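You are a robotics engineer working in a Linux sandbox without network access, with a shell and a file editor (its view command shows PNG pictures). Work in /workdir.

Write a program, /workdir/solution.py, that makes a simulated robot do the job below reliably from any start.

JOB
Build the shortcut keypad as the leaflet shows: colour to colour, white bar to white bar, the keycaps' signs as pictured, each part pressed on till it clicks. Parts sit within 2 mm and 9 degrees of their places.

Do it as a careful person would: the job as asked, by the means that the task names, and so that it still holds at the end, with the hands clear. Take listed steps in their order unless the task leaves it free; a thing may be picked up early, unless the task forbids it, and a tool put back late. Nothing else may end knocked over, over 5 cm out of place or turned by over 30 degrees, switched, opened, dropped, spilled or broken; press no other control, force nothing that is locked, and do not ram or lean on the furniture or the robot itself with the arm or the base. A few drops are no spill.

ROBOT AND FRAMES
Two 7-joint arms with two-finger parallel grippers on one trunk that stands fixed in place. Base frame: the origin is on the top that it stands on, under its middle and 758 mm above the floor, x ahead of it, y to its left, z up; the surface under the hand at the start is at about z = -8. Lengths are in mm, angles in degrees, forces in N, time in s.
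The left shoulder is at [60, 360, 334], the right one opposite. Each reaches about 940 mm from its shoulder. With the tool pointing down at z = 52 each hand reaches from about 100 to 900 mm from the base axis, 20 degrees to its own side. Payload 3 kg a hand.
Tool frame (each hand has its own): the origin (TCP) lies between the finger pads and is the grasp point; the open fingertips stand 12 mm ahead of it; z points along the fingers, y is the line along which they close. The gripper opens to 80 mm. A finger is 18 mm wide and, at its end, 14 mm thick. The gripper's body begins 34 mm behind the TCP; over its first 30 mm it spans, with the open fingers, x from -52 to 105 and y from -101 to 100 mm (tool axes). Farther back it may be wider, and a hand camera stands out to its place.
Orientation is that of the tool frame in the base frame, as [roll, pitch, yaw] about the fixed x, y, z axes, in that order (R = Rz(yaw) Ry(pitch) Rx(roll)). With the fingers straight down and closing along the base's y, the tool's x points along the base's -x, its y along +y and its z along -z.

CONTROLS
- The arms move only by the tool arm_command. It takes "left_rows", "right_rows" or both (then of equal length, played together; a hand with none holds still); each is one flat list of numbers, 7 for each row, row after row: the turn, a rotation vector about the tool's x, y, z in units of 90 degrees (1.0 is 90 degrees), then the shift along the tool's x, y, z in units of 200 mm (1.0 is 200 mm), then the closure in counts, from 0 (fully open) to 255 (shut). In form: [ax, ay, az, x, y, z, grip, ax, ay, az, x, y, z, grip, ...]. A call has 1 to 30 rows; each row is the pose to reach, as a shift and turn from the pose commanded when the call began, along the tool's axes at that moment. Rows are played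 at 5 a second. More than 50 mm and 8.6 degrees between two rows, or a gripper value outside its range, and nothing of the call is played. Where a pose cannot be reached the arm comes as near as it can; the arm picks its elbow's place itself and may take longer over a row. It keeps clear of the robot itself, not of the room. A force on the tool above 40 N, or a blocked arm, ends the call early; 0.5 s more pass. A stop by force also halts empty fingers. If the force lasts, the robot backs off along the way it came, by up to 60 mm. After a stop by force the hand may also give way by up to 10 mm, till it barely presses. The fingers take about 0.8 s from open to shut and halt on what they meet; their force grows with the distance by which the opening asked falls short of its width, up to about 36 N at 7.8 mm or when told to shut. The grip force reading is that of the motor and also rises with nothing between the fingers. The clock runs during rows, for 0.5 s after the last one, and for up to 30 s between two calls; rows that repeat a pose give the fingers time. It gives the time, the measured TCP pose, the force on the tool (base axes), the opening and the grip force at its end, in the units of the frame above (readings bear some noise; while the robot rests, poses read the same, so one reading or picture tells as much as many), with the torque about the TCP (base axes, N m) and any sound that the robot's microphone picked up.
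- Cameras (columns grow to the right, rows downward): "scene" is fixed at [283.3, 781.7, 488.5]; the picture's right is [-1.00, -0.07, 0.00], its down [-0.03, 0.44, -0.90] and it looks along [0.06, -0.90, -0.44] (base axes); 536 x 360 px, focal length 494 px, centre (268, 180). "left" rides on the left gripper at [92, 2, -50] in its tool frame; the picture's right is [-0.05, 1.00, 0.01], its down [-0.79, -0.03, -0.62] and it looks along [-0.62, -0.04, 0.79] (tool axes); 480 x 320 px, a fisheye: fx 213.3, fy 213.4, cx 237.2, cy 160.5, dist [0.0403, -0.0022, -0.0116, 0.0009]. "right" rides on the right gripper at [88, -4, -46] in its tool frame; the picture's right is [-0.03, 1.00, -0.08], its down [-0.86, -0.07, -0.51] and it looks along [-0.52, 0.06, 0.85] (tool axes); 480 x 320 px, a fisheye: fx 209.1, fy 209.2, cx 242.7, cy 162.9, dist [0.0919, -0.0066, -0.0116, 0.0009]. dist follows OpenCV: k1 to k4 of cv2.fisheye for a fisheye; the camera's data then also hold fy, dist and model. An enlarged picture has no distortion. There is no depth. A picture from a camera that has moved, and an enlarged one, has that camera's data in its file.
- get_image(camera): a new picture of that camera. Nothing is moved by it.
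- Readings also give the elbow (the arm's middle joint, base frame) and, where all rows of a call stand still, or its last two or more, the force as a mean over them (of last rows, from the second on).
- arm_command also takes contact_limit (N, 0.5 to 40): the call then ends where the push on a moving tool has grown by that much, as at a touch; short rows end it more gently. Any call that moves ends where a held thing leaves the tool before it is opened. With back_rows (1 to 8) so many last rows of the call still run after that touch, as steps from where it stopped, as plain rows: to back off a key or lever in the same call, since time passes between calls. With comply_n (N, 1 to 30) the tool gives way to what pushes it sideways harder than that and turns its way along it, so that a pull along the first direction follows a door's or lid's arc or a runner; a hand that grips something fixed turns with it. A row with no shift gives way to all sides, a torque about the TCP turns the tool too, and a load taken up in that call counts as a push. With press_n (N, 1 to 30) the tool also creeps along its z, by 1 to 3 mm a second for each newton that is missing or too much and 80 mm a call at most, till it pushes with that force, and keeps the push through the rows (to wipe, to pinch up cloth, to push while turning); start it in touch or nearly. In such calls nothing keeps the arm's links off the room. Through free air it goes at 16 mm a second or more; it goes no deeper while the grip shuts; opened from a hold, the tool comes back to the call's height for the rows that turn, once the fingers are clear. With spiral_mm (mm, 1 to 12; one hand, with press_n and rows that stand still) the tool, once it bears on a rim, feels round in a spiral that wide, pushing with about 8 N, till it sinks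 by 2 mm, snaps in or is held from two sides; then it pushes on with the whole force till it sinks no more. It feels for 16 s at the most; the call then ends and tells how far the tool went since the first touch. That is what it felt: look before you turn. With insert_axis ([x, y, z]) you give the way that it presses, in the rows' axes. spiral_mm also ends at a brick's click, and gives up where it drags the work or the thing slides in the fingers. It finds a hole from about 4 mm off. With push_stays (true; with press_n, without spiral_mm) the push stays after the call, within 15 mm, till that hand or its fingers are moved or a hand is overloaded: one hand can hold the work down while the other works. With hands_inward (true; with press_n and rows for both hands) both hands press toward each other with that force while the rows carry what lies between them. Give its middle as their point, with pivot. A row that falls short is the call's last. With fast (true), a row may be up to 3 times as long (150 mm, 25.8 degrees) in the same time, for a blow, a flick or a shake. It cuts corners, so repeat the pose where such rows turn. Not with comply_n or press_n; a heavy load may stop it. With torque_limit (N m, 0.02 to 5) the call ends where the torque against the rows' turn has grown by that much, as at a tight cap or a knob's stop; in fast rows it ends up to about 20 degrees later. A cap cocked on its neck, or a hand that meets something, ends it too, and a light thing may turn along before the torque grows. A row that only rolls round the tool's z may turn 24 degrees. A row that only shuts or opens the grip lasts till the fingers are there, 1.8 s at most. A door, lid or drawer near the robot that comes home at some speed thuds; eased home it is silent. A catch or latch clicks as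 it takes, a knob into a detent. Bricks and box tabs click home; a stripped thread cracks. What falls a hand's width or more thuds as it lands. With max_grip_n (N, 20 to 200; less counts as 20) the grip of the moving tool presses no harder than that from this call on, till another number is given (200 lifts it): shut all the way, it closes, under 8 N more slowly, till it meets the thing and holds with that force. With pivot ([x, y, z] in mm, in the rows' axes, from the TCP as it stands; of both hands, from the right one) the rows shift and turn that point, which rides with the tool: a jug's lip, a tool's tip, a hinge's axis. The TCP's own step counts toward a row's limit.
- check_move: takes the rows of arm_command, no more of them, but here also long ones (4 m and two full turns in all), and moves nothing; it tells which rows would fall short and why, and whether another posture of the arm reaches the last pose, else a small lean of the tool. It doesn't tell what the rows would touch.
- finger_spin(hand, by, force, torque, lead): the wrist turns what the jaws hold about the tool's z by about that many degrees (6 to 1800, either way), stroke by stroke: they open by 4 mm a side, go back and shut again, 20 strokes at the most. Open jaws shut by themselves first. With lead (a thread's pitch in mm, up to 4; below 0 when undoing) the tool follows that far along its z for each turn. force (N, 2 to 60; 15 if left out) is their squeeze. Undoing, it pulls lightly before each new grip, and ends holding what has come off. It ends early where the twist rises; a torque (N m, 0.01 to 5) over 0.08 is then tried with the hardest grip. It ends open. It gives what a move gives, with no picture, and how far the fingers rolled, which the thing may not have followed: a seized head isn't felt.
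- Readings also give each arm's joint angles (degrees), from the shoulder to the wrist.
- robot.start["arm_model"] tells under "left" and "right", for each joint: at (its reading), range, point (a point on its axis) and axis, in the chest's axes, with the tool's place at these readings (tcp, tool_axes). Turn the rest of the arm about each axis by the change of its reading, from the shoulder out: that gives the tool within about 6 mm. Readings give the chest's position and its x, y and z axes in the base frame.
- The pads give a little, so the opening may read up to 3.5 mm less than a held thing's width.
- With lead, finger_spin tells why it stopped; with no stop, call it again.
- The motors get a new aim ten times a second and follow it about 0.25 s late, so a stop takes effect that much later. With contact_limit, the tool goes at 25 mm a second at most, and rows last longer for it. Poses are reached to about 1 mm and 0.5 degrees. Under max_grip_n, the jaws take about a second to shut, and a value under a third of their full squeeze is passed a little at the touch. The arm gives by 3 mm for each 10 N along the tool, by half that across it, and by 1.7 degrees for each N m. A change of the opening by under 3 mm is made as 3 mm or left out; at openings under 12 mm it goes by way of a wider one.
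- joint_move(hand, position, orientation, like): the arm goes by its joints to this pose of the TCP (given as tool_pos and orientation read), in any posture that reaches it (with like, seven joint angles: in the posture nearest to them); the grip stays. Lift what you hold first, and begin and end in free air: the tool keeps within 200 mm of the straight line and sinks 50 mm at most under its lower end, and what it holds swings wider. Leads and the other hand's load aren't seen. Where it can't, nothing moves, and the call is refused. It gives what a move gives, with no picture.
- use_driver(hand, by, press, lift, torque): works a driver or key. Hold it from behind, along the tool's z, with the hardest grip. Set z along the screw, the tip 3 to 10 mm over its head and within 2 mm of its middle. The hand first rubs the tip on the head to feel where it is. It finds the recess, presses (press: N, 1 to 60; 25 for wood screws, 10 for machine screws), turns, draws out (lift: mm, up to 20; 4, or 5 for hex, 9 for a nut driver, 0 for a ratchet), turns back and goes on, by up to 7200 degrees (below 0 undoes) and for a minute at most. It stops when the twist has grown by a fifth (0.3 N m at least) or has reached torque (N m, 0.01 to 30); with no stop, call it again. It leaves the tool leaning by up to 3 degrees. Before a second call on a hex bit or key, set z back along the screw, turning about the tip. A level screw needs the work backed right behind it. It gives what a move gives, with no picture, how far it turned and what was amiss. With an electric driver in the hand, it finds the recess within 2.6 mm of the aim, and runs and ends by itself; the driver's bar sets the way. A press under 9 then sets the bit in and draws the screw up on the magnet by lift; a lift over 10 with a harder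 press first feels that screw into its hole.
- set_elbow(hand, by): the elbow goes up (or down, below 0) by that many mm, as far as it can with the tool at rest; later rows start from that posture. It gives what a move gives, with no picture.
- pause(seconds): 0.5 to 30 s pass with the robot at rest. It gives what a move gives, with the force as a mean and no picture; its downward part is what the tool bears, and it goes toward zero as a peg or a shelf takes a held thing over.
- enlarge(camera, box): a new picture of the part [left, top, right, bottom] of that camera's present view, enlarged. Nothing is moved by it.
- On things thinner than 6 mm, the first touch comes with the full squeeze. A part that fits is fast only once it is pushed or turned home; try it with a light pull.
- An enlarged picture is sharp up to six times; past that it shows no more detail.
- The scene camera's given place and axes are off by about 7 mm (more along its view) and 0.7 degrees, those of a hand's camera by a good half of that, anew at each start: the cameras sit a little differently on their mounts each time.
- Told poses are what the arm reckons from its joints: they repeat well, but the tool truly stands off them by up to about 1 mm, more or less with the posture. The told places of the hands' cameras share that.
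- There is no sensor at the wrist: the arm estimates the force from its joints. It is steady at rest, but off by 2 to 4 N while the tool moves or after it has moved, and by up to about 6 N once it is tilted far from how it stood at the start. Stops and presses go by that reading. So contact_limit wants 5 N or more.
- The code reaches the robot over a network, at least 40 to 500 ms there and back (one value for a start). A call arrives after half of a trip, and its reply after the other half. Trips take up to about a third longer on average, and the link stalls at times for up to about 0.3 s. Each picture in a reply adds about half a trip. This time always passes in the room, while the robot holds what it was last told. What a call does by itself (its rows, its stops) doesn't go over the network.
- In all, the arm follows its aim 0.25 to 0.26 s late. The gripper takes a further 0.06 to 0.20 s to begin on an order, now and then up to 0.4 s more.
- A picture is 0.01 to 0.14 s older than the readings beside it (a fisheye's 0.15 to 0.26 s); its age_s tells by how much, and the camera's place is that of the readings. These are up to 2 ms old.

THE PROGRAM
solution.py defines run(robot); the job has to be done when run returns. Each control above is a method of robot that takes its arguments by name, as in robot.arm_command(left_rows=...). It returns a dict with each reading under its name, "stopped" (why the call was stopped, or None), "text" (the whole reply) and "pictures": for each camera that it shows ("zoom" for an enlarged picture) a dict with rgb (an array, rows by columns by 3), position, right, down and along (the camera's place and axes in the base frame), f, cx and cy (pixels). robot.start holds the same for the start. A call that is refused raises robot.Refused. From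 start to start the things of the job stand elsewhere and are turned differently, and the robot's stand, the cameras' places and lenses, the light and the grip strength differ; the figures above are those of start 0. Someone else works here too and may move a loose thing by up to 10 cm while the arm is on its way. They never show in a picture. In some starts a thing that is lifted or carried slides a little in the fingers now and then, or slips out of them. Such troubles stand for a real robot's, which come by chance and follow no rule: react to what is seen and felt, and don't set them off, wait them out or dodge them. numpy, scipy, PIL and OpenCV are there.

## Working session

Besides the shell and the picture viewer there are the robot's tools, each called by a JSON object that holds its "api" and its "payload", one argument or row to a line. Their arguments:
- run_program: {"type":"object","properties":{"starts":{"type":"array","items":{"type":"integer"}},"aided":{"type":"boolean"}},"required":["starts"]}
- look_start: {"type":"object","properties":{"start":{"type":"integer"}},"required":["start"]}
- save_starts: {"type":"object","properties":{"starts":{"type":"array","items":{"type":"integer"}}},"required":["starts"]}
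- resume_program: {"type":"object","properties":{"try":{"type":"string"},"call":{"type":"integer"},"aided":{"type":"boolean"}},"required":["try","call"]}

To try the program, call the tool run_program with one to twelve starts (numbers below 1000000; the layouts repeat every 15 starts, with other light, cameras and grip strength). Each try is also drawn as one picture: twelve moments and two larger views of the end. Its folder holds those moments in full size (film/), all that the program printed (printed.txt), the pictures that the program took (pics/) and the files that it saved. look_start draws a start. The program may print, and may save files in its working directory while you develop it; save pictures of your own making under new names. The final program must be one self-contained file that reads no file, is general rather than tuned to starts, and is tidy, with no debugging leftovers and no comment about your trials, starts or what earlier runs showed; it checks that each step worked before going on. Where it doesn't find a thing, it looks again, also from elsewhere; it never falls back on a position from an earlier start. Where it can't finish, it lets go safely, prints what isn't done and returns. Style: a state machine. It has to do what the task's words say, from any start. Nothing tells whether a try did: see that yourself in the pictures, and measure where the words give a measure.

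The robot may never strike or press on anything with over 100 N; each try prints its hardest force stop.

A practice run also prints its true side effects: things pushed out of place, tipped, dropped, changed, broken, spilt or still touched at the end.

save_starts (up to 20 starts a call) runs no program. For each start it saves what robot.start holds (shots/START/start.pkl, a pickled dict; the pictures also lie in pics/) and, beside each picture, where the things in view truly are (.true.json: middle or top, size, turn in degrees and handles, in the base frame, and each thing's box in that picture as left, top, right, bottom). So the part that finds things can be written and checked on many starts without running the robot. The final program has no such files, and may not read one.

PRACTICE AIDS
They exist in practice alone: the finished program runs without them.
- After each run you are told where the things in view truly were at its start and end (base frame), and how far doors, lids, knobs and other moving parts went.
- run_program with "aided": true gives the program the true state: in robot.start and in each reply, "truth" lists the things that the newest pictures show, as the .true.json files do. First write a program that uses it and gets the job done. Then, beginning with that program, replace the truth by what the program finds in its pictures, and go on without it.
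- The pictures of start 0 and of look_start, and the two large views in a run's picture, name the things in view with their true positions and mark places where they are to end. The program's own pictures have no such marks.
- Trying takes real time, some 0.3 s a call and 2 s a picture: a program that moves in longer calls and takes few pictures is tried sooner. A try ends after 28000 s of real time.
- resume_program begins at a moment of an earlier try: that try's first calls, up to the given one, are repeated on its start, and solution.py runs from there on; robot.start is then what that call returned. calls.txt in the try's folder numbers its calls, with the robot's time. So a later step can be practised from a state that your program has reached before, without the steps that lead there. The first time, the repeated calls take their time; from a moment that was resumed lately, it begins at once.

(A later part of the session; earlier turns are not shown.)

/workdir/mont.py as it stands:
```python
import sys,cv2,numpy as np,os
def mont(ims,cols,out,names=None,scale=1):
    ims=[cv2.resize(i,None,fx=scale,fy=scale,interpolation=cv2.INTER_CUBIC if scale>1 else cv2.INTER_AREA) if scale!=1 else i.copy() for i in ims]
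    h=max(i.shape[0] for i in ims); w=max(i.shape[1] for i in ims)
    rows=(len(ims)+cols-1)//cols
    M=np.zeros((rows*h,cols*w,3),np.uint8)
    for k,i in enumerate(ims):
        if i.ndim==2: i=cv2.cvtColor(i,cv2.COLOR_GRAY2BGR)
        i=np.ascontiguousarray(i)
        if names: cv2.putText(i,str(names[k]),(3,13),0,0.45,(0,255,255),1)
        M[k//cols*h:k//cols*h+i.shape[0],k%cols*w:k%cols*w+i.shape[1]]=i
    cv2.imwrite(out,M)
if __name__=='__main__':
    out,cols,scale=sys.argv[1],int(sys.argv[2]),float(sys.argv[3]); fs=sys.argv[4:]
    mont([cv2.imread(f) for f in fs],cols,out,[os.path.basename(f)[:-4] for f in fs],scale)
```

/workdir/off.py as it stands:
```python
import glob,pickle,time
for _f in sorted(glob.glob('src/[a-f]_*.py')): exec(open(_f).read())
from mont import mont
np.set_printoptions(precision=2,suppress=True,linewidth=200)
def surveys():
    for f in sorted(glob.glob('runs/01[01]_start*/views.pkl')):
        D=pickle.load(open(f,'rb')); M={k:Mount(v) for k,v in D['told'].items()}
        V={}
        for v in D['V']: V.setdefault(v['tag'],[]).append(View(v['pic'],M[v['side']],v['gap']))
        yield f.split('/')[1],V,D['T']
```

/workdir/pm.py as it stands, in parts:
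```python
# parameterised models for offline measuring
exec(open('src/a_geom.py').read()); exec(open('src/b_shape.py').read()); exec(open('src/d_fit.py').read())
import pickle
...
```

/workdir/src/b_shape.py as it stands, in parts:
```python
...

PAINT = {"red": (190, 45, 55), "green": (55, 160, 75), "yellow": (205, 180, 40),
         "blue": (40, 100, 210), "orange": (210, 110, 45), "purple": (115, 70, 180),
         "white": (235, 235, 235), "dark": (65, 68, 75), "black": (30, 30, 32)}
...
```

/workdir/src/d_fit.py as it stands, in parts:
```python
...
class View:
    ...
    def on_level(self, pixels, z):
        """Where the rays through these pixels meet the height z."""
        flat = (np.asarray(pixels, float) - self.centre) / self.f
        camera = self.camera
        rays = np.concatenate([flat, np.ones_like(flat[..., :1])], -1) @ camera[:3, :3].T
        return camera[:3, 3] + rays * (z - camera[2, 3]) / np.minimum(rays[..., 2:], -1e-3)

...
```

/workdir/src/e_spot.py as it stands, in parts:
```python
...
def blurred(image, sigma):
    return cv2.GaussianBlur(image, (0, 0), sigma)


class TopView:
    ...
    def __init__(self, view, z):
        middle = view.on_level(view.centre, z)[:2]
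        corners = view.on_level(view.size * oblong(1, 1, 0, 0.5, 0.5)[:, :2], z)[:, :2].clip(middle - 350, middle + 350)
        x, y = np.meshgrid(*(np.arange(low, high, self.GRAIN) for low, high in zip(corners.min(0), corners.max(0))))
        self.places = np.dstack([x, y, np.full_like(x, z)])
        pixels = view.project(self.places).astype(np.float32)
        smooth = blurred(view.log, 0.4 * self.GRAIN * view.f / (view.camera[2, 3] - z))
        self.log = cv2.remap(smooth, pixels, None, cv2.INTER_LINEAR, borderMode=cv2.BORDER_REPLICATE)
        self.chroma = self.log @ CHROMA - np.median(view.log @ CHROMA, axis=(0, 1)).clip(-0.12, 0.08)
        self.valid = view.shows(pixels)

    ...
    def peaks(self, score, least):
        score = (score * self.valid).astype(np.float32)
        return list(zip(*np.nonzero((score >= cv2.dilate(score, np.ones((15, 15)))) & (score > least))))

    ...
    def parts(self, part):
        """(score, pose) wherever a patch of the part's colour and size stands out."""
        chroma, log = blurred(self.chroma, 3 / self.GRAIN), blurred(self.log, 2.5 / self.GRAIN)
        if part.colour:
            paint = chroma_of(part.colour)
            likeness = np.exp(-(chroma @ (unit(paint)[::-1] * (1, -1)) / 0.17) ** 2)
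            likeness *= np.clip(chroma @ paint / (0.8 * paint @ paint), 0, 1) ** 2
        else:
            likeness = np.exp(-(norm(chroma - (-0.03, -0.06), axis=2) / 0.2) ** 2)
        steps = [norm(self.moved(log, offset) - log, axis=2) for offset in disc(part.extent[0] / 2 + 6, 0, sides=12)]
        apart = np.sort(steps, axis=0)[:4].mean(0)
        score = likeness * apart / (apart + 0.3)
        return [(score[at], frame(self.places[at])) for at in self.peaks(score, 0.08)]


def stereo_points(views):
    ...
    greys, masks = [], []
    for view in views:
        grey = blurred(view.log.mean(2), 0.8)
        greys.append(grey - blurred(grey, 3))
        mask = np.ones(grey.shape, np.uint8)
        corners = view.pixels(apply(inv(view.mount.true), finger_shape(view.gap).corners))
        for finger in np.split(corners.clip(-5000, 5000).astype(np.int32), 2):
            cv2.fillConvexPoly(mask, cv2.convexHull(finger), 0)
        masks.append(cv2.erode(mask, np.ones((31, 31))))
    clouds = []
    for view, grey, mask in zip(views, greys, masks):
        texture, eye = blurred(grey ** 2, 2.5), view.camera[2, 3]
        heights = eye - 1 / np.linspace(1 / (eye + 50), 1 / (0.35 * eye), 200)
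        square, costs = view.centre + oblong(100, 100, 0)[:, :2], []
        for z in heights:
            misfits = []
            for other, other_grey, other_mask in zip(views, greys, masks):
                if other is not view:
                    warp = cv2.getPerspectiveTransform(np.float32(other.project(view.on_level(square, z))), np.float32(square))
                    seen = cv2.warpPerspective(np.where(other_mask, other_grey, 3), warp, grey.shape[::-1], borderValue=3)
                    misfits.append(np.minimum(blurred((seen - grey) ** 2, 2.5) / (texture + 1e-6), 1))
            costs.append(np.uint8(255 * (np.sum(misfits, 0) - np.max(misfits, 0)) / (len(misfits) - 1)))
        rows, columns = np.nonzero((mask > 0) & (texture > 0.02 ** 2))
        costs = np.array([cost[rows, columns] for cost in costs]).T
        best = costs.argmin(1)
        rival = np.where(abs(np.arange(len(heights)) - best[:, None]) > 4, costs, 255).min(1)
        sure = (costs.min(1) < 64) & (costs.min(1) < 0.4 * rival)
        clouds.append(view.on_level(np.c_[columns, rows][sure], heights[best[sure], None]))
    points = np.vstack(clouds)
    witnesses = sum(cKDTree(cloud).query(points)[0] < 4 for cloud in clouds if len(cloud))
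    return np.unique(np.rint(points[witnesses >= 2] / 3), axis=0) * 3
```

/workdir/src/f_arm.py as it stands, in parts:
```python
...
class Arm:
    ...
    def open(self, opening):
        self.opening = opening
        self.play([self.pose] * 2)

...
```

View /workdir/v/a.png

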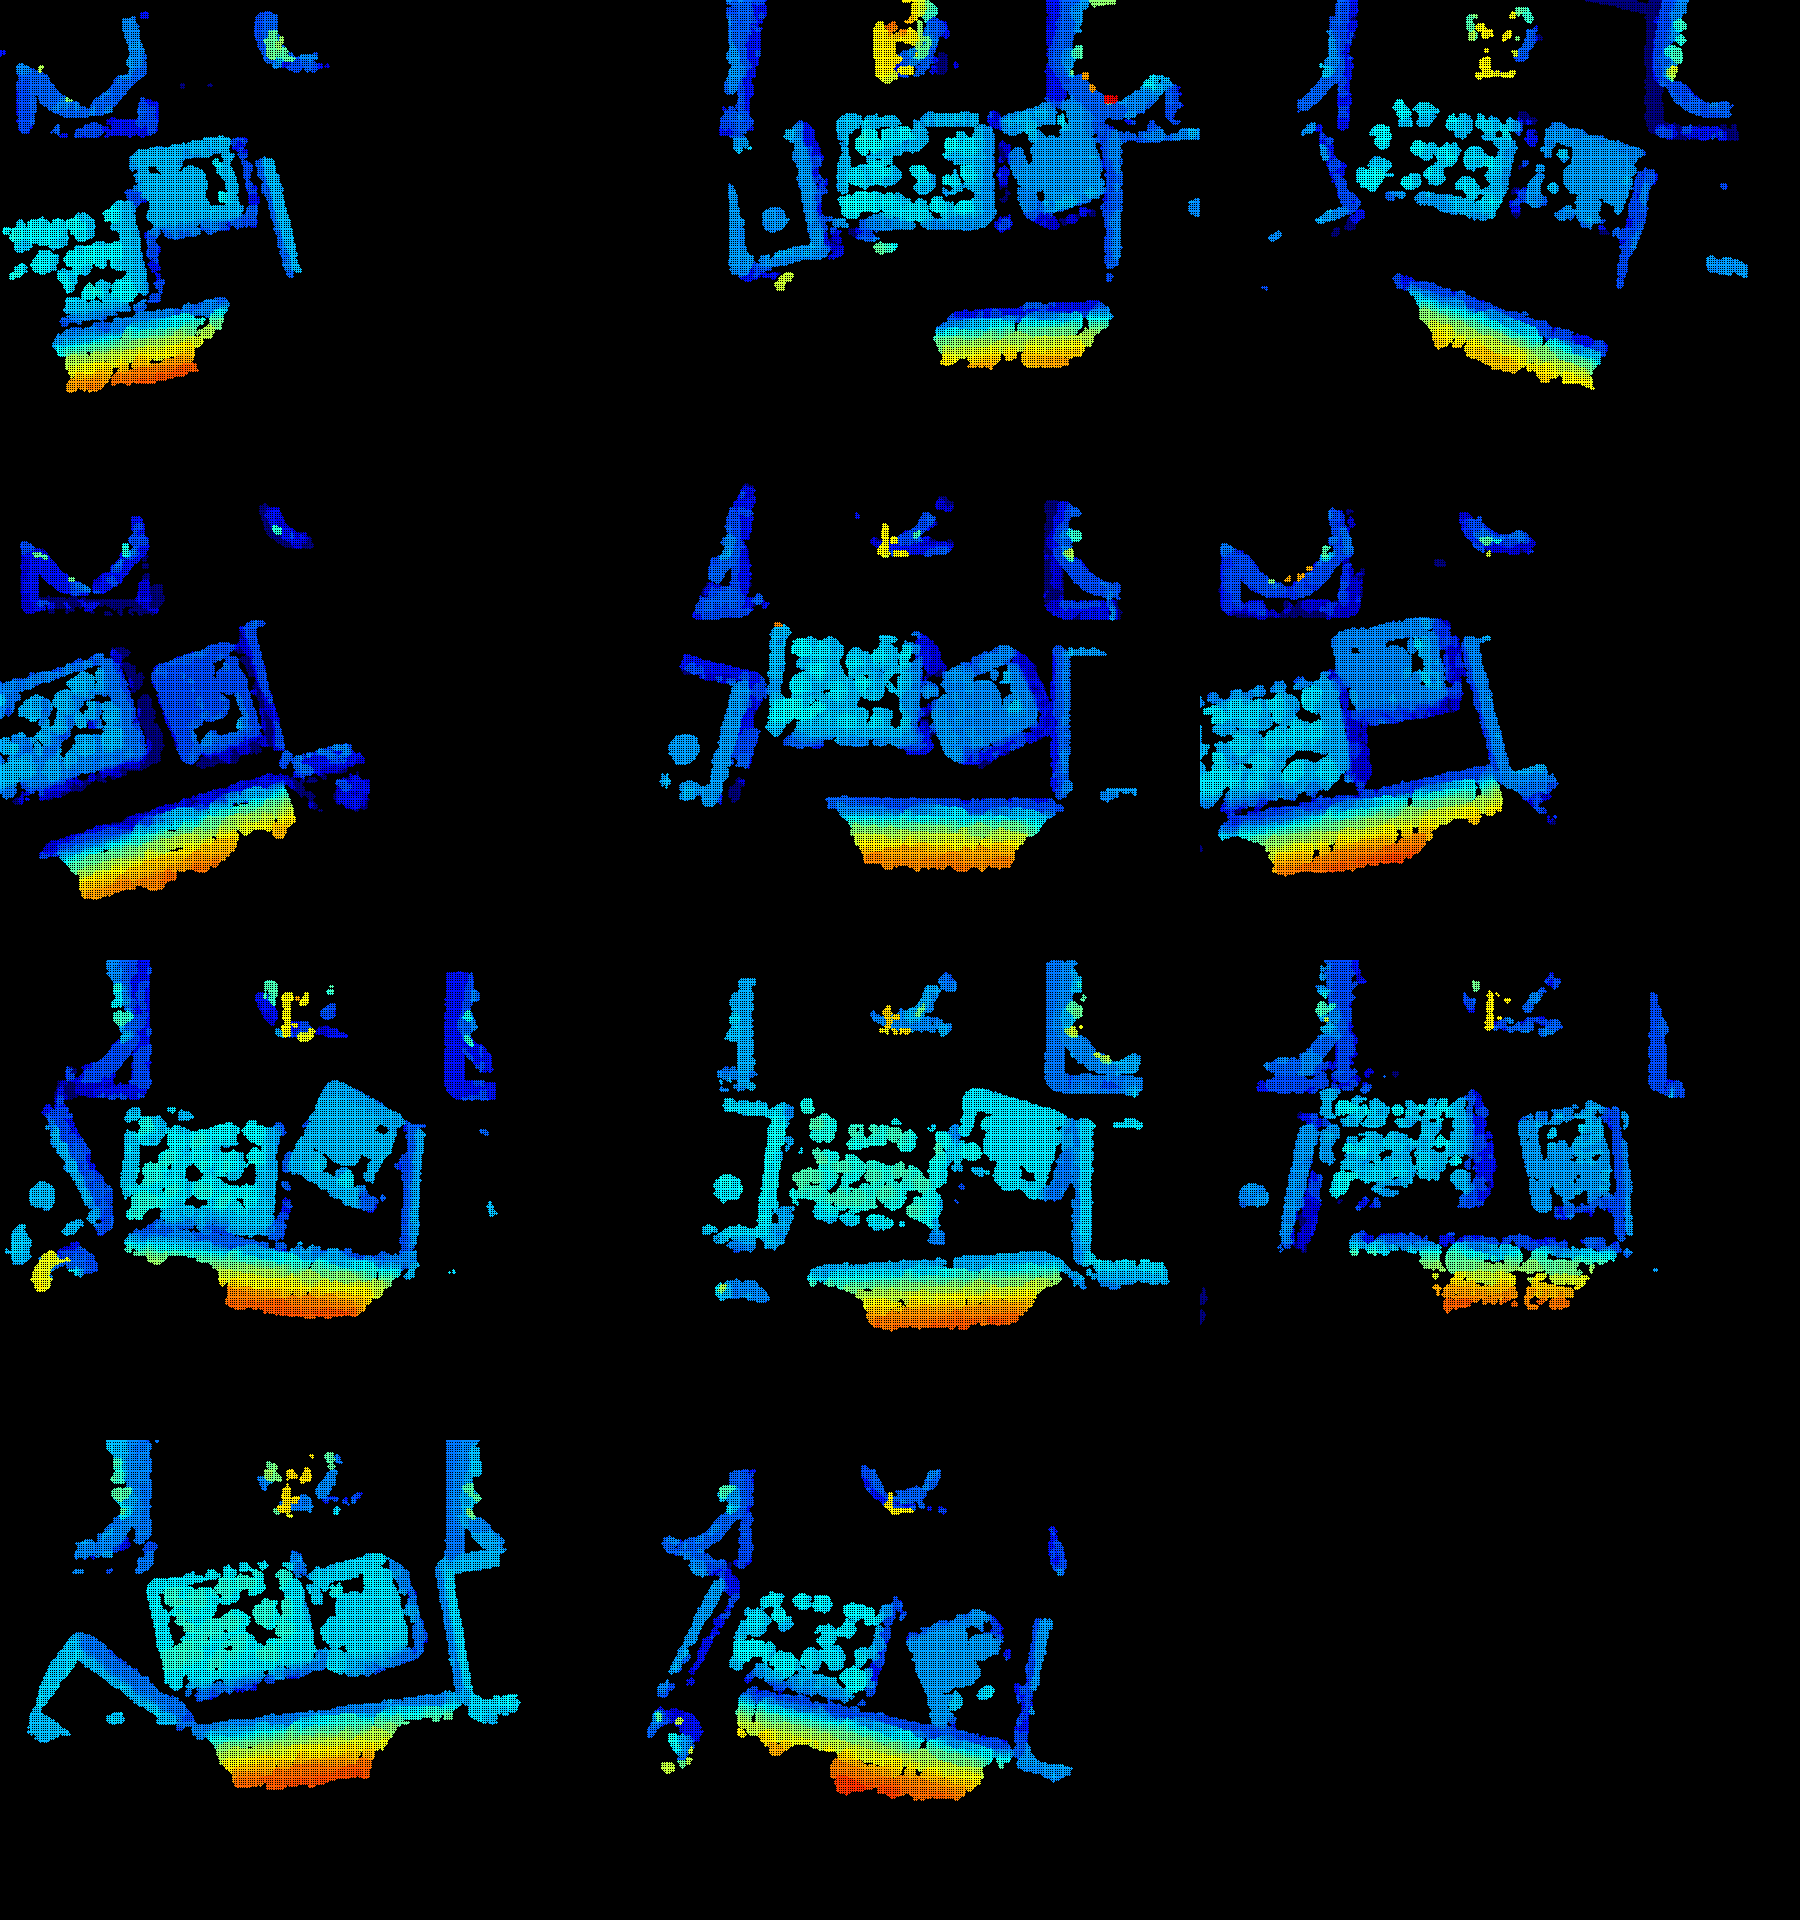

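```bash
cd /workdir && cat > t1.py <<'E'
from off import *
ims=[]
for n,V,T in surveys():
    if n[-2:] in ('16','18'): ims+=[v.rgb[...,::-1] for v in V['wide'][:2]+V['stereo'][2:3]]
mont(ims,3,'v/b.png')
E
python t1.py; python - <<'E'
import pickle,numpy as np,json,glob
for k in range(15):
    S=pickle.load(open(f'/workdir/shots/{k}/start.pkl','rb')); T={}
    for j in (k,k+15):
      for f in glob.glob(f'/workdir/shots/{j}/pics/*.true.json'):
        d=json.load(open(f)); d=d['things'] if isinstance(d,dict) else d
        for t in d: T[t['name']]=t
    P=np.array([t['centre'] for n,t in T.items() if 'key ' in n or 'keycap' in n or n in('display','volume knob')])
    print(k,T.get('keypad case',{}).get('centre'),T.get('keypad case',{}).get('yaw'),P.min(0)[:2],P.max(0)[:2],T.get('display',{}).get('centre'))
E
```

```text
0 [241.0, 143.0, 8.0] -107.0 [ 132. -206.] [281.   9.] [242.0, -206.0, 22.0]
1 [321.0, -156.0, 6.0] 20.0 [ 285. -488.] [ 432. -315.] [432.0, -472.0, 21.0]
2 [318.0, 139.0, 8.0] 113.0 [ 230. -177.] [348.  17.] [332.0, -177.0, 22.0]
3 [260.0, -185.0, 9.0] 100.0 [ 308. -480.] [ 451. -291.] [447.0, -469.0, 23.0]
4 [246.0, 77.0, 16.0] -30.0 [ 226. -249.] [346. -72.] [346.0, -249.0, 30.0]
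5 [258.0, 177.0, 14.0] -107.0 [ 238. -156.] [370.  63.] [318.0, -156.0, 29.0]
6 [278.0, 112.0, 10.0] -169.0 [ 202. -259.] [319. -73.] [319.0, -252.0, 24.0]
7 [237.0, 97.0, 14.0] -164.0 [ 175. -191.] [325. -23.] [307.0, -188.0, 28.0]
8 [333.0, 96.0, 8.0] 19.0 [ 216. -245.] [329. -49.] [305.0, -244.0, 23.0]
9 [212.0, 258.0, 7.0] -162.0 [174. -72.] [304. 115.] [293.0, -63.0, 22.0]
10 [248.0, 107.0, 10.0] -1.0 [ 203. -189.] [347.   5.] [307.0, -189.0, 24.0]
11 [277.0, 193.0, 7.0] 136.0 [ 240. -101.] [367.  59.] [363.0, -101.0, 21.0]
12 [259.0, 300.0, 15.0] 136.0 [187. -61.] [321. 138.] [321.0, -32.0, 29.0]
13 [325.0, 126.0, 10.0] 5.0 [ 209. -160.] [340.  21.] [340.0, -146.0, 25.0]
14 [187.0, 101.0, 11.0] -95.0 [ 162. -230.] [312. -26.] [280.0, -220.0, 26.0]
```

View /workdir/v/b.png

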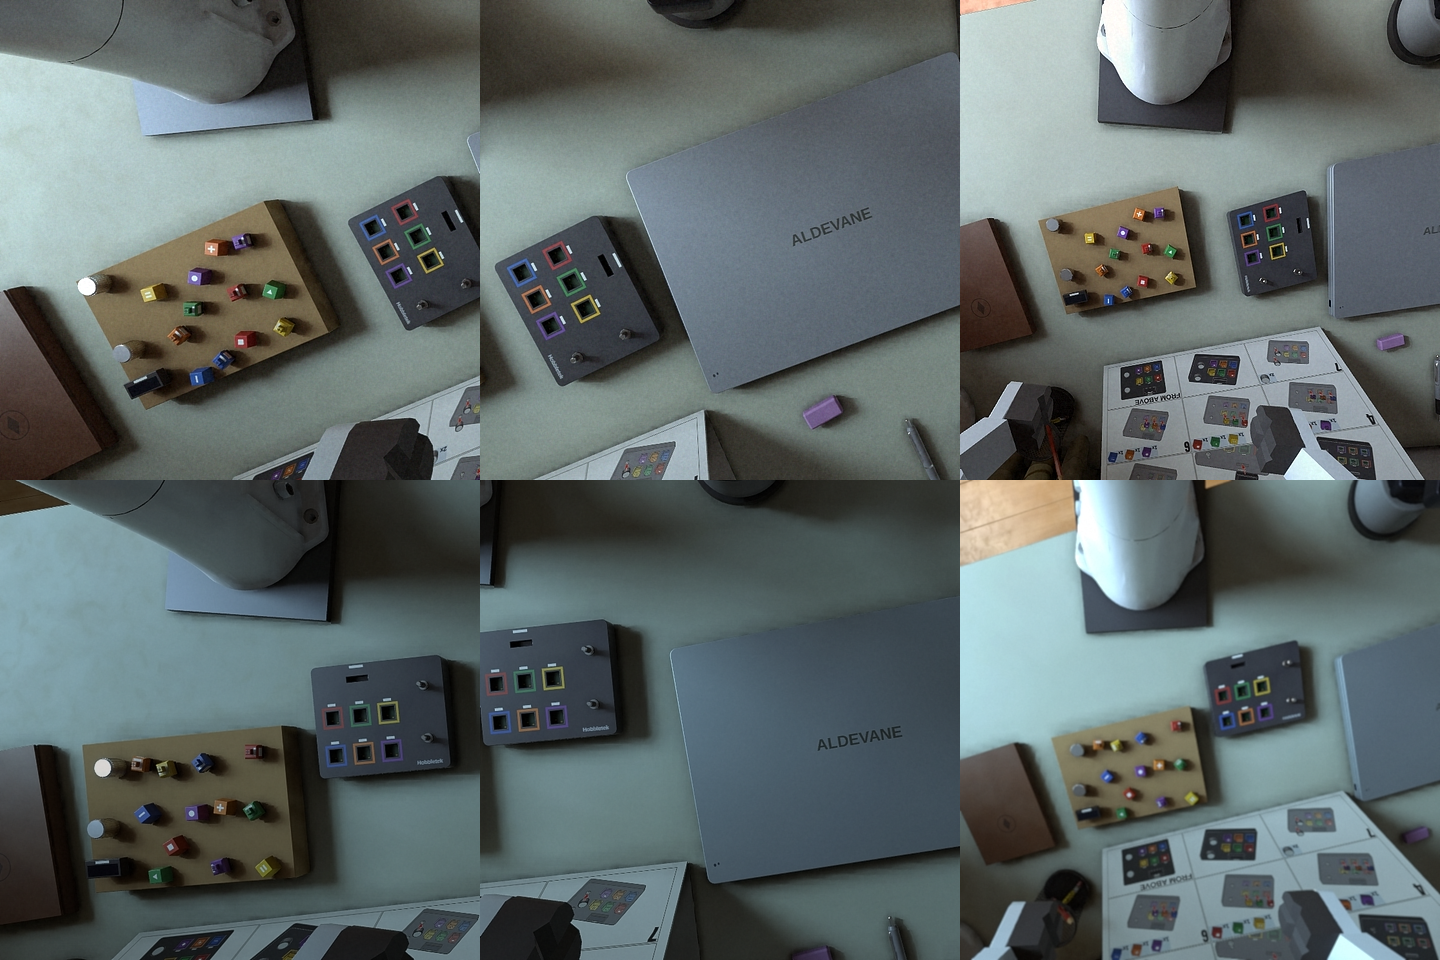

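```bash
cd /workdir && python - <<'E'
import re
s=open('src/e_spot.py').read()
s=s.replace("middle = view.on_level(view.centre, z)[:2]","middle = view.on_level(view.size / 2, z)[:2]")
s=s.replace("square, costs = view.centre + oblong","square, costs = view.size / 2 + oblong")
s=s.replace("texture > 0.02 ** 2","texture > 0.007 ** 2").replace("np.ones((31, 31))","np.ones((15, 15))")
s=s.replace("""        chroma, log = blurred(self.chroma, 3 / self.GRAIN), blurred(self.log, 2.5 / self.GRAIN)
""","""        chroma = blurred(self.chroma, 3 / self.GRAIN)
        log = blurred(self.log - 0.85 * self.log.mean(2, keepdims=True), 2.5 / self.GRAIN)
""").replace("apart / (apart + 0.3)","apart / (apart + 0.25)").replace("np.sort(steps, axis=0)[:4]","np.sort(steps, axis=0)[:8]")
open('src/e_spot.py','w').write(s)
s=open('src/b_shape.py').read()
s=s.replace('"red": (190, 45, 55)','"red": (190, 52, 48)').replace('(205, 180, 40)','(210, 170, 42)').replace('(40, 100, 210)','(45, 90, 200)').replace('(210, 110, 45)','(215, 103, 47)').replace('(115, 70, 180)','(118, 68, 180)')
open('src/b_shape.py','w').write(s)
E
python t3.py | grep -v "^0"
```

```text
    dis [5] 0.51/0.61 yel [0, 1] 0.40/0.31 gre [0, 1] 0.30/0.00 red [0, 1] 0.24/0.21 pur [0, 1] 0.42/0.19 ora [0, 1] 0.51/0.46 blu [0, 1] 0.34/0.13 kno [1, 5] 0.47/0.56 
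    dis [9] 0.37/0.58 yel [0, 1] 0.62/0.47 gre [0, 1] 0.52/0.26 red [0, 1] 0.55/0.30 pur [0, 1] 0.66/0.34 ora [0, 1] 0.54/0.47 blu [0, 1] 0.73/0.28 kno [2, 7] 0.40/0.56 
   stereo 26188 6.9
    dis [1] 0.58/0.63 yel [0, 2] 0.49/0.52 gre [0, 1] 0.43/0.00 red [0, 1] 0.45/0.42 pur [0, 1] 0.61/0.12 ora [1, 2] 0.49/0.70 blu [0, 1] 0.57/0.15 kno [2, 4] 0.52/0.63 
    dis [3] 0.57/0.59 yel [0, 1] 0.57/0.10 gre [0, 1] 0.46/0.00 red [0, 1] 0.54/0.08 pur [0, 1] 0.64/0.09 ora [0, 1] 0.53/0.33 blu [0, 1] 0.66/0.00 kno [1, 3] 0.53/0.57 
   stereo 38445 7.3
    dis [6] 0.53/0.60 yel [3, 5] 0.53/0.65 gre [0, 1] 0.32/0.25 red [1, 4] 0.42/0.67 pur [0, 1] 0.42/0.23 ora [0, 1] 0.56/0.44 blu [0, 1] 0.56/0.30 kno [3, 5] 0.54/0.59 
    dis [3] 0.53/0.58 yel [0, 1] 0.43/0.11 gre [0, 1] 0.36/0.00 red [0, 1] 0.50/0.10 pur [0, 1] 0.30/0.09 ora [0, 1] 0.43/0.33 blu [0, 1] 0.44/0.00 kno [0, 3] 0.50/0.54 
   stereo 27401 7.5
    dis [1] 0.57/0.57 yel [0, 1] 0.41/0.11 gre [0, 1] 0.18/0.00 red [0, 1] 0.41/0.27 pur [0, 1] 0.37/0.17 ora [0, 1] 0.52/0.47 blu [0, 2] 0.31/0.56 kno [-1, 3] 0.47/0.53 
    dis [1] 0.57/0.58 yel [0, 1] 0.51/0.10 gre [0, 1] 0.48/0.00 red [0, 1] 0.55/0.17 pur [0, 1] 0.55/0.09 ora [0, 1] 0.57/0.44 blu [0, 1] 0.68/0.00 kno [3, 5] 0.45/0.54 
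   stereo 40308 7.5
    dis [6] 0.54/0.63 yel [0, 1] 0.68/0.23 gre [0, 1] 0.41/0.13 red [0, 1] 0.49/0.23 pur [0, 1] 0.64/0.24 ora [0, 1] 0.62/0.52 blu [0, 1] 0.49/0.22 kno [1, 3] 0.56/0.62 
    dis [3] 0.55/0.60 yel [0, 1] 0.63/0.09 gre [0, 1] 0.58/0.00 red [0, 1] 0.52/0.16 pur [0, 1] 0.69/0.11 ora [0, 1] 0.57/0.51 blu [0, 1] 0.68/0.00 kno [0, 6] 0.47/0.56 
   stereo 42730 6.9
    dis [3] 0.51/0.59 yel [0, 1] 0.30/0.23 gre [0, 1] 0.20/0.00 red [0, 2] 0.19/0.28 pur [0, 1] 0.27/0.16 ora [0, 1] 0.58/0.45 blu [0, 1] 0.18/0.13 kno [2, 68] 0.23/0.54 
    dis [2] 0.57/0.58 yel [0, 1] 0.57/0.31 gre [0, 1] 0.30/0.12 red [0, 1] 0.36/0.25 pur [0, 1] 0.41/0.27 ora [0, 1] 0.51/0.34 blu [0, 1] 0.39/0.17 kno [0, 3] 0.52/0.53 
   stereo 52336 7.1
    dis [5] 0.52/0.63 yel [1, 3] 0.64/0.70 gre [0, 1] 0.46/0.20 red [0, 3] 0.55/0.57 pur [0, 1] 0.49/0.35 ora [0, 1] 0.63/0.62 blu [0, 1] 0.51/0.26 kno [0, 7] 0.45/0.58 
    dis [3] 0.52/0.58 yel [0, 1] 0.61/0.11 gre [0, 1] 0.49/0.00 red [0, 1] 0.48/0.17 pur [0, 1] 0.66/0.35 ora [0, 1] 0.51/0.36 blu [0, 1] 0.68/0.32 kno [0, 4] 0.49/0.56 
   stereo 44535 6.7
    dis [5] 0.56/0.64 yel [0, 1] 0.60/0.49 gre [0, 1] 0.44/0.20 red [0, 2] 0.41/0.51 pur [0, 1] 0.68/0.28 ora [1, 2] 0.54/0.55 blu [0, 1] 0.59/0.27 kno [0, 4] 0.54/0.60 
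    dis [4] 0.54/0.64 yel [0, 1] 0.60/0.18 gre [0, 1] 0.61/0.00 red [0, 1] 0.41/0.15 pur [0, 1] 0.70/0.08 ora [0, 1] 0.46/0.44 blu [0, 1] 0.64/0.00 kno [1, 3] 0.54/0.59 
   stereo 35984 6.8
    dis [5] 0.50/0.60 yel [0, 1] 0.63/0.58 gre [0, 1] 0.45/0.24 red [0, 1] 0.58/0.56 pur [0, 1] 0.67/0.34 ora [1, 2] 0.57/0.64 blu [0, 1] 0.68/0.46 kno [6, 10] 0.43/0.55 
    dis [4] 0.53/0.56 yel [0, 1] 0.66/0.20 gre [0, 1] 0.60/0.00 red [0, 1] 0.49/0.18 pur [0, 1] 0.68/0.10 ora [0, 1] 0.57/0.53 blu [0, 1] 0.69/0.00 kno [0, 2] 0.53/0.53 
   stereo 26088 6.5
    dis [6] 0.57/0.61 yel [0, 1] 0.57/0.51 gre [0, 1] 0.59/0.29 red [0, 1] 0.59/0.48 pur [0, 1] 0.66/0.45 ora [0, 1] 0.54/0.48 blu [0, 1] 0.60/0.37 kno [1, 6] 0.55/0.60 
    dis [2] 0.55/0.57 yel [0, 1] 0.61/0.18 gre [0, 1] 0.67/0.00 red [0, 1] 0.55/0.13 pur [0, 1] 0.65/0.09 ora [0, 1] 0.58/0.39 blu [0, 1] 0.69/0.00 kno [2, 3] 0.53/0.55 
   stereo 44336 7.1
    dis [3] 0.59/0.64 yel [0, 1] 0.64/0.60 gre [0, 1] 0.62/0.28 red [1, 2] 0.57/0.63 pur [0, 1] 0.68/0.28 ora [0, 1] 0.54/0.38 blu [0, 1] 0.77/0.44 kno [5, 19] 0.38/0.61 
    dis [2] 0.59/0.62 yel [0, 1] 0.61/0.32 gre [0, 1] 0.35/0.32 red [0, 1] 0.56/0.26 pur [0, 1] 0.52/0.35 ora [0, 1] 0.48/0.36 blu [0, 1] 0.78/0.41 kno [0, 4] 0.56/0.57 
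   stereo 29254 6.8
```

View /workdir/v/a.png

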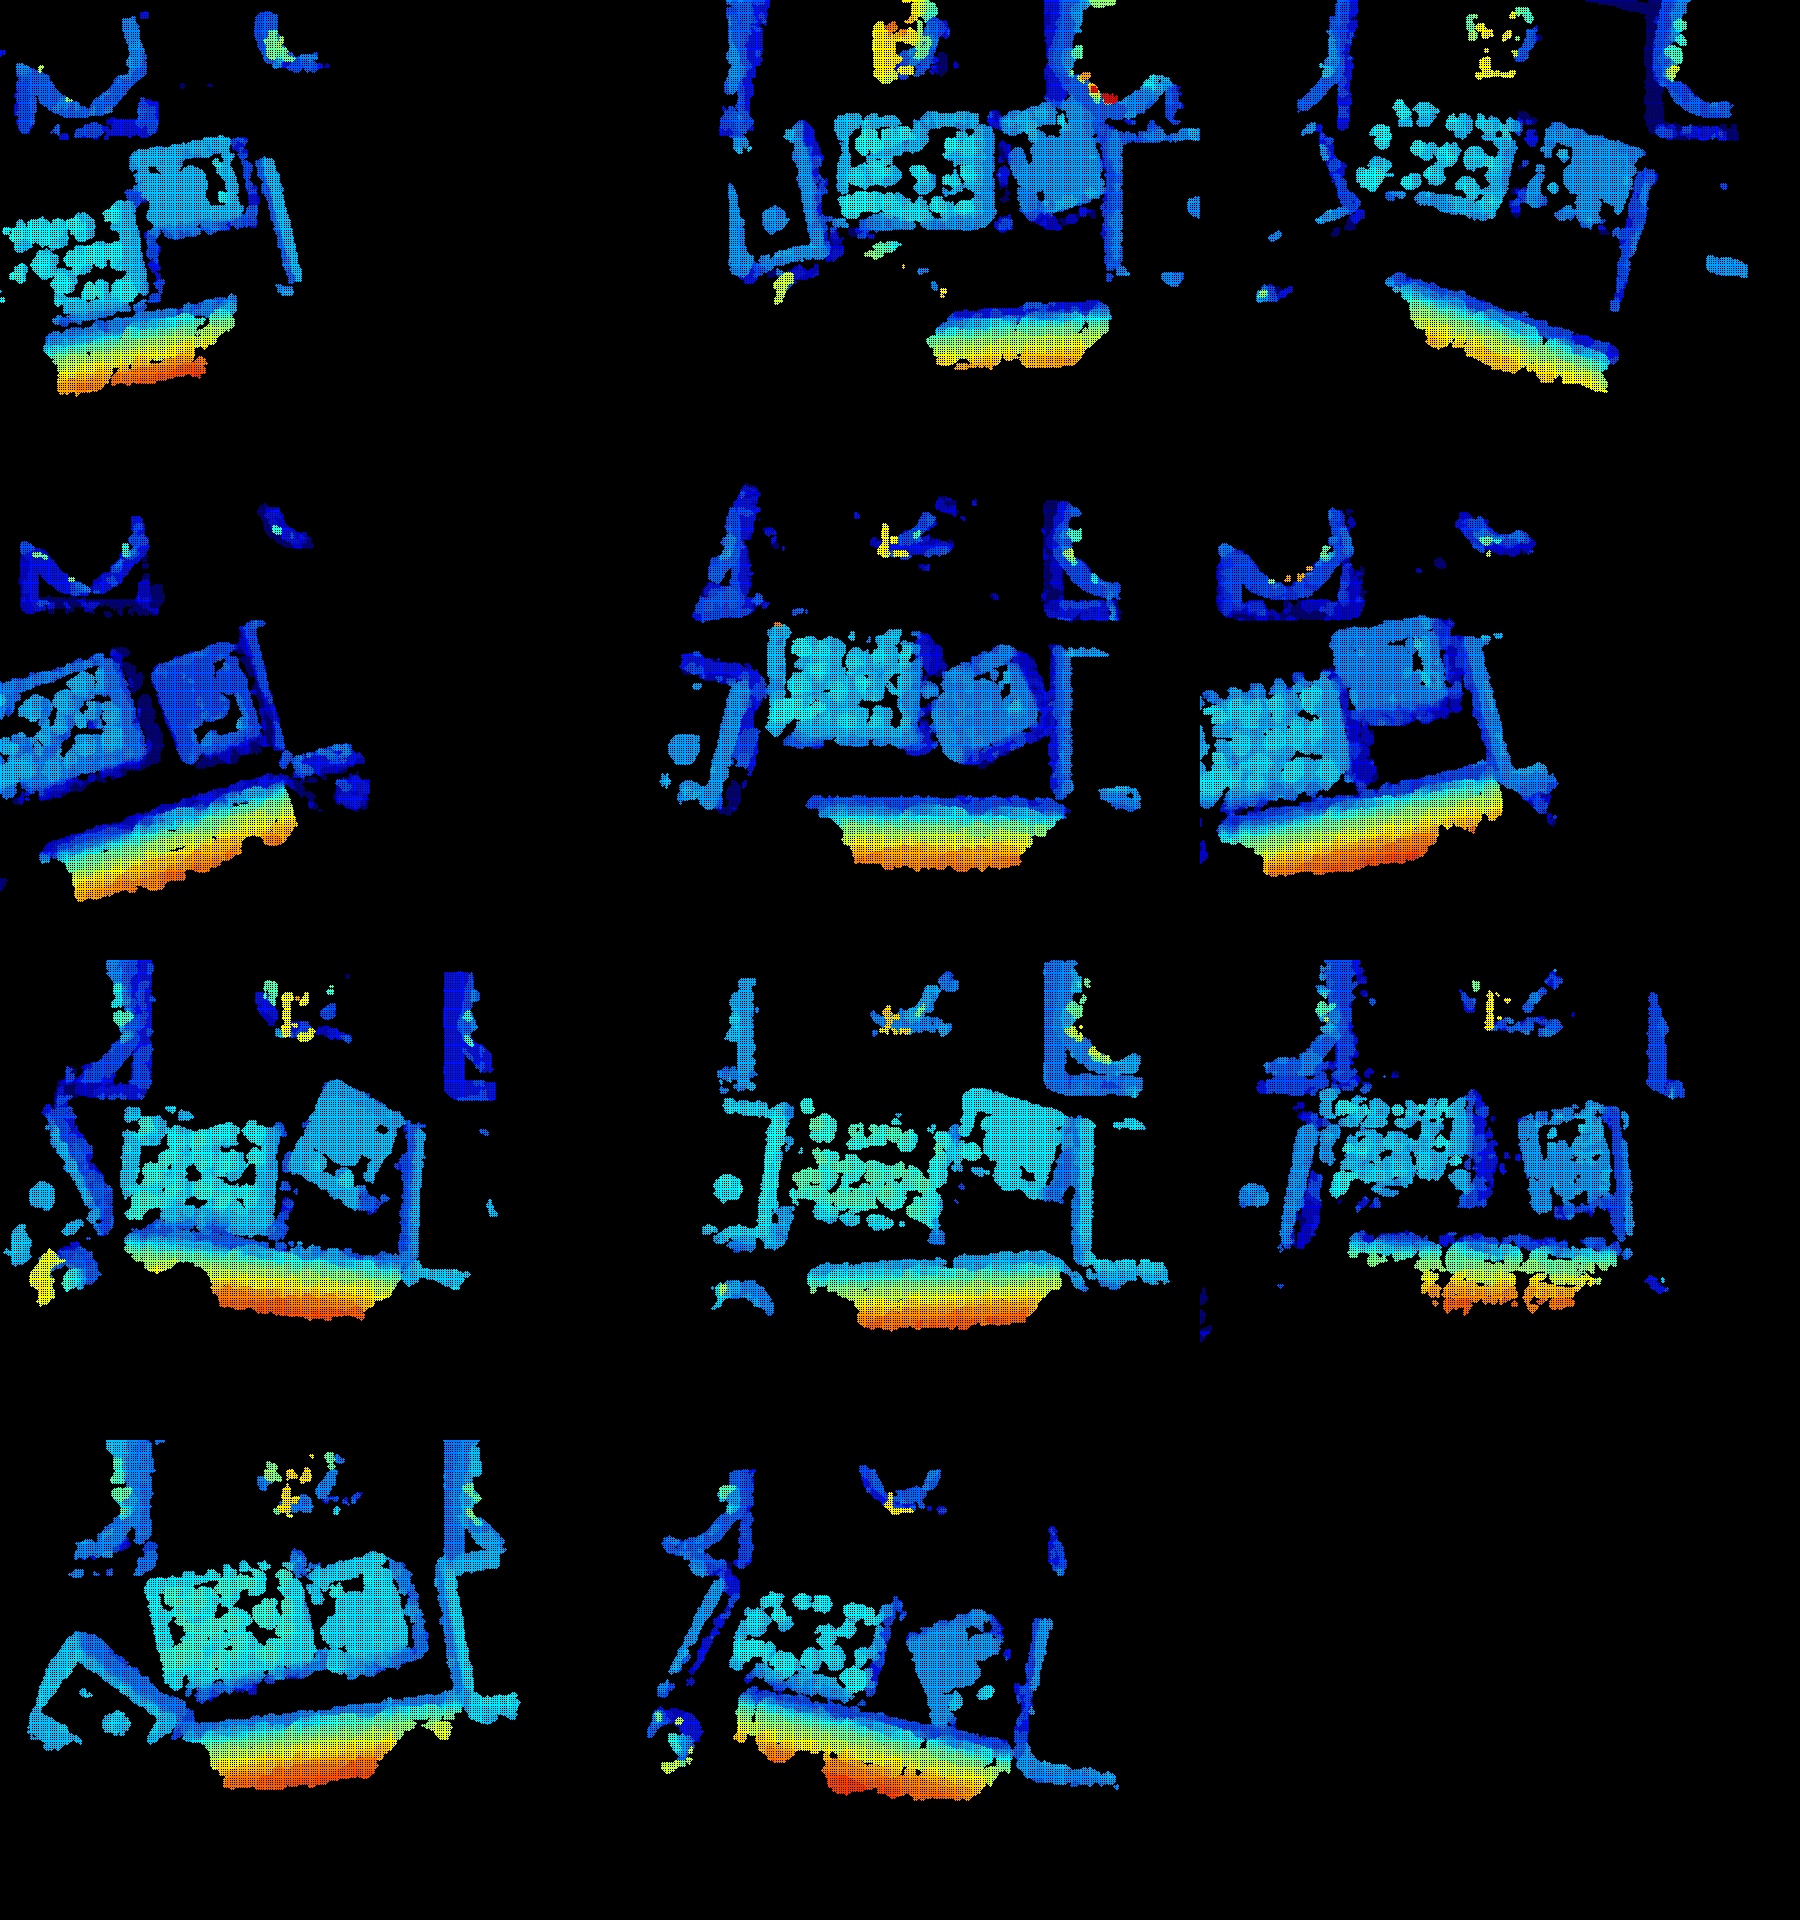

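```bash
cd /workdir && df -h . | tail -1; du -sh runs shots; ls runs/012_start17/pics | tail -3; cat runs/012_start17/pics/$(ls runs/012_start17/pics | grep json | tail -1); python - <<'E'
import pickle
S=pickle.load(open('shots/0/start.pkl','rb'))
for s in ('left','right'):
    m=S['arm_model'][s]; print(m['range'],m['axis'][6],m['at'],m['point'][0])
print(S.keys())
E
```

```text
/dev/vda        252G  1.8G   80G   3% /
307M	runs
76M	shots
252_zoom.png
254_zoom.json
254_zoom.png
{"position": [379.7, 4.2, 98.2], "right": [0.9517, -0.3059, -0.0277], "down": [-0.24, -0.7966, 0.5547], "along": [-0.1918, -0.5213, -0.8315], "f": 1601.2, "cx": 301.7, "cy": -315.9, "age_s": 0.242}[[-164.0, 164.0], [-99.0, 99.0], [-164.0, 164.0], [6.0, 174.0], [-164.0, 164.0], [-33.0, 179.0], [-209.0, 119.0]] [-0.0001, -0.0002, 1.0] [17.16, 0.82, 4.94, 116.57, -0.09, 62.62, 22.17] [60.0, 360.0, 0.0]
[[-164.0, 164.0], [-99.0, 99.0], [-164.0, 164.0], [6.0, 174.0], [-164.0, 164.0], [-33.0, 179.0], [-209.0, 119.0]] [0.0004, -0.0001, -1.0] [-0.39, -25.25, 2.39, 153.85, 1.3, 51.36, 0.88] [60.0, -360.0, 0.0]
dict_keys(['stopped', 'text', 'clock', 'left_tool_pos', 'left_orientation', 'left_wrist_force', 'left_wrist_torque', 'left_finger_gap', 'left_gripper_force', 'left_joint angles', 'left_elbow', 'right_tool_pos', 'right_orientation', 'right_wrist_force', 'right_wrist_torque', 'right_finger_gap', 'right_gripper_force', 'right_joint angles', 'right_elbow', 'chest position', 'chest axes', 'pictures', 'arm_model'])
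```

```bash
cd /workdir && ls -la src && grep -n "view.size / 2\|0.007" src/e_spot.py && sed -n 5,8p src/b_shape.py
```

```text
total 52
drwxr-xr-x 2 agent agent  4096 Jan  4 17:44 .
drwxr-xr-x 8 agent agent  4096 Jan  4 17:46 ..
-rw-r--r-- 1 agent agent  1391 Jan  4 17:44 a_geom.py
-rw-r--r-- 1 agent agent  3365 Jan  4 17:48 b_shape.py
-rw-r--r-- 1 agent agent  4302 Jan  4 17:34 c_kit.py
-rw-r--r-- 1 agent agent 10501 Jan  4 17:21 d_fit.py
-rw-r--r-- 1 agent agent  5561 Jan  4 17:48 e_spot.py
-rw-r--r-- 1 agent agent  5661 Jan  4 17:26 f_arm.py
22:        middle = view.on_level(view.size / 2, z)[:2]
84:        square, costs = view.size / 2 + oblong(100, 100, 0)[:, :2], []
93:        rows, columns = np.nonzero((mask > 0) & (texture > 0.007 ** 2))
         "blue": (45, 90, 200), "orange": (215, 103, 47), "purple": (118, 68, 180),
         "white": (235, 235, 235), "dark": (65, 68, 75), "black": (30, 30, 32)}
```

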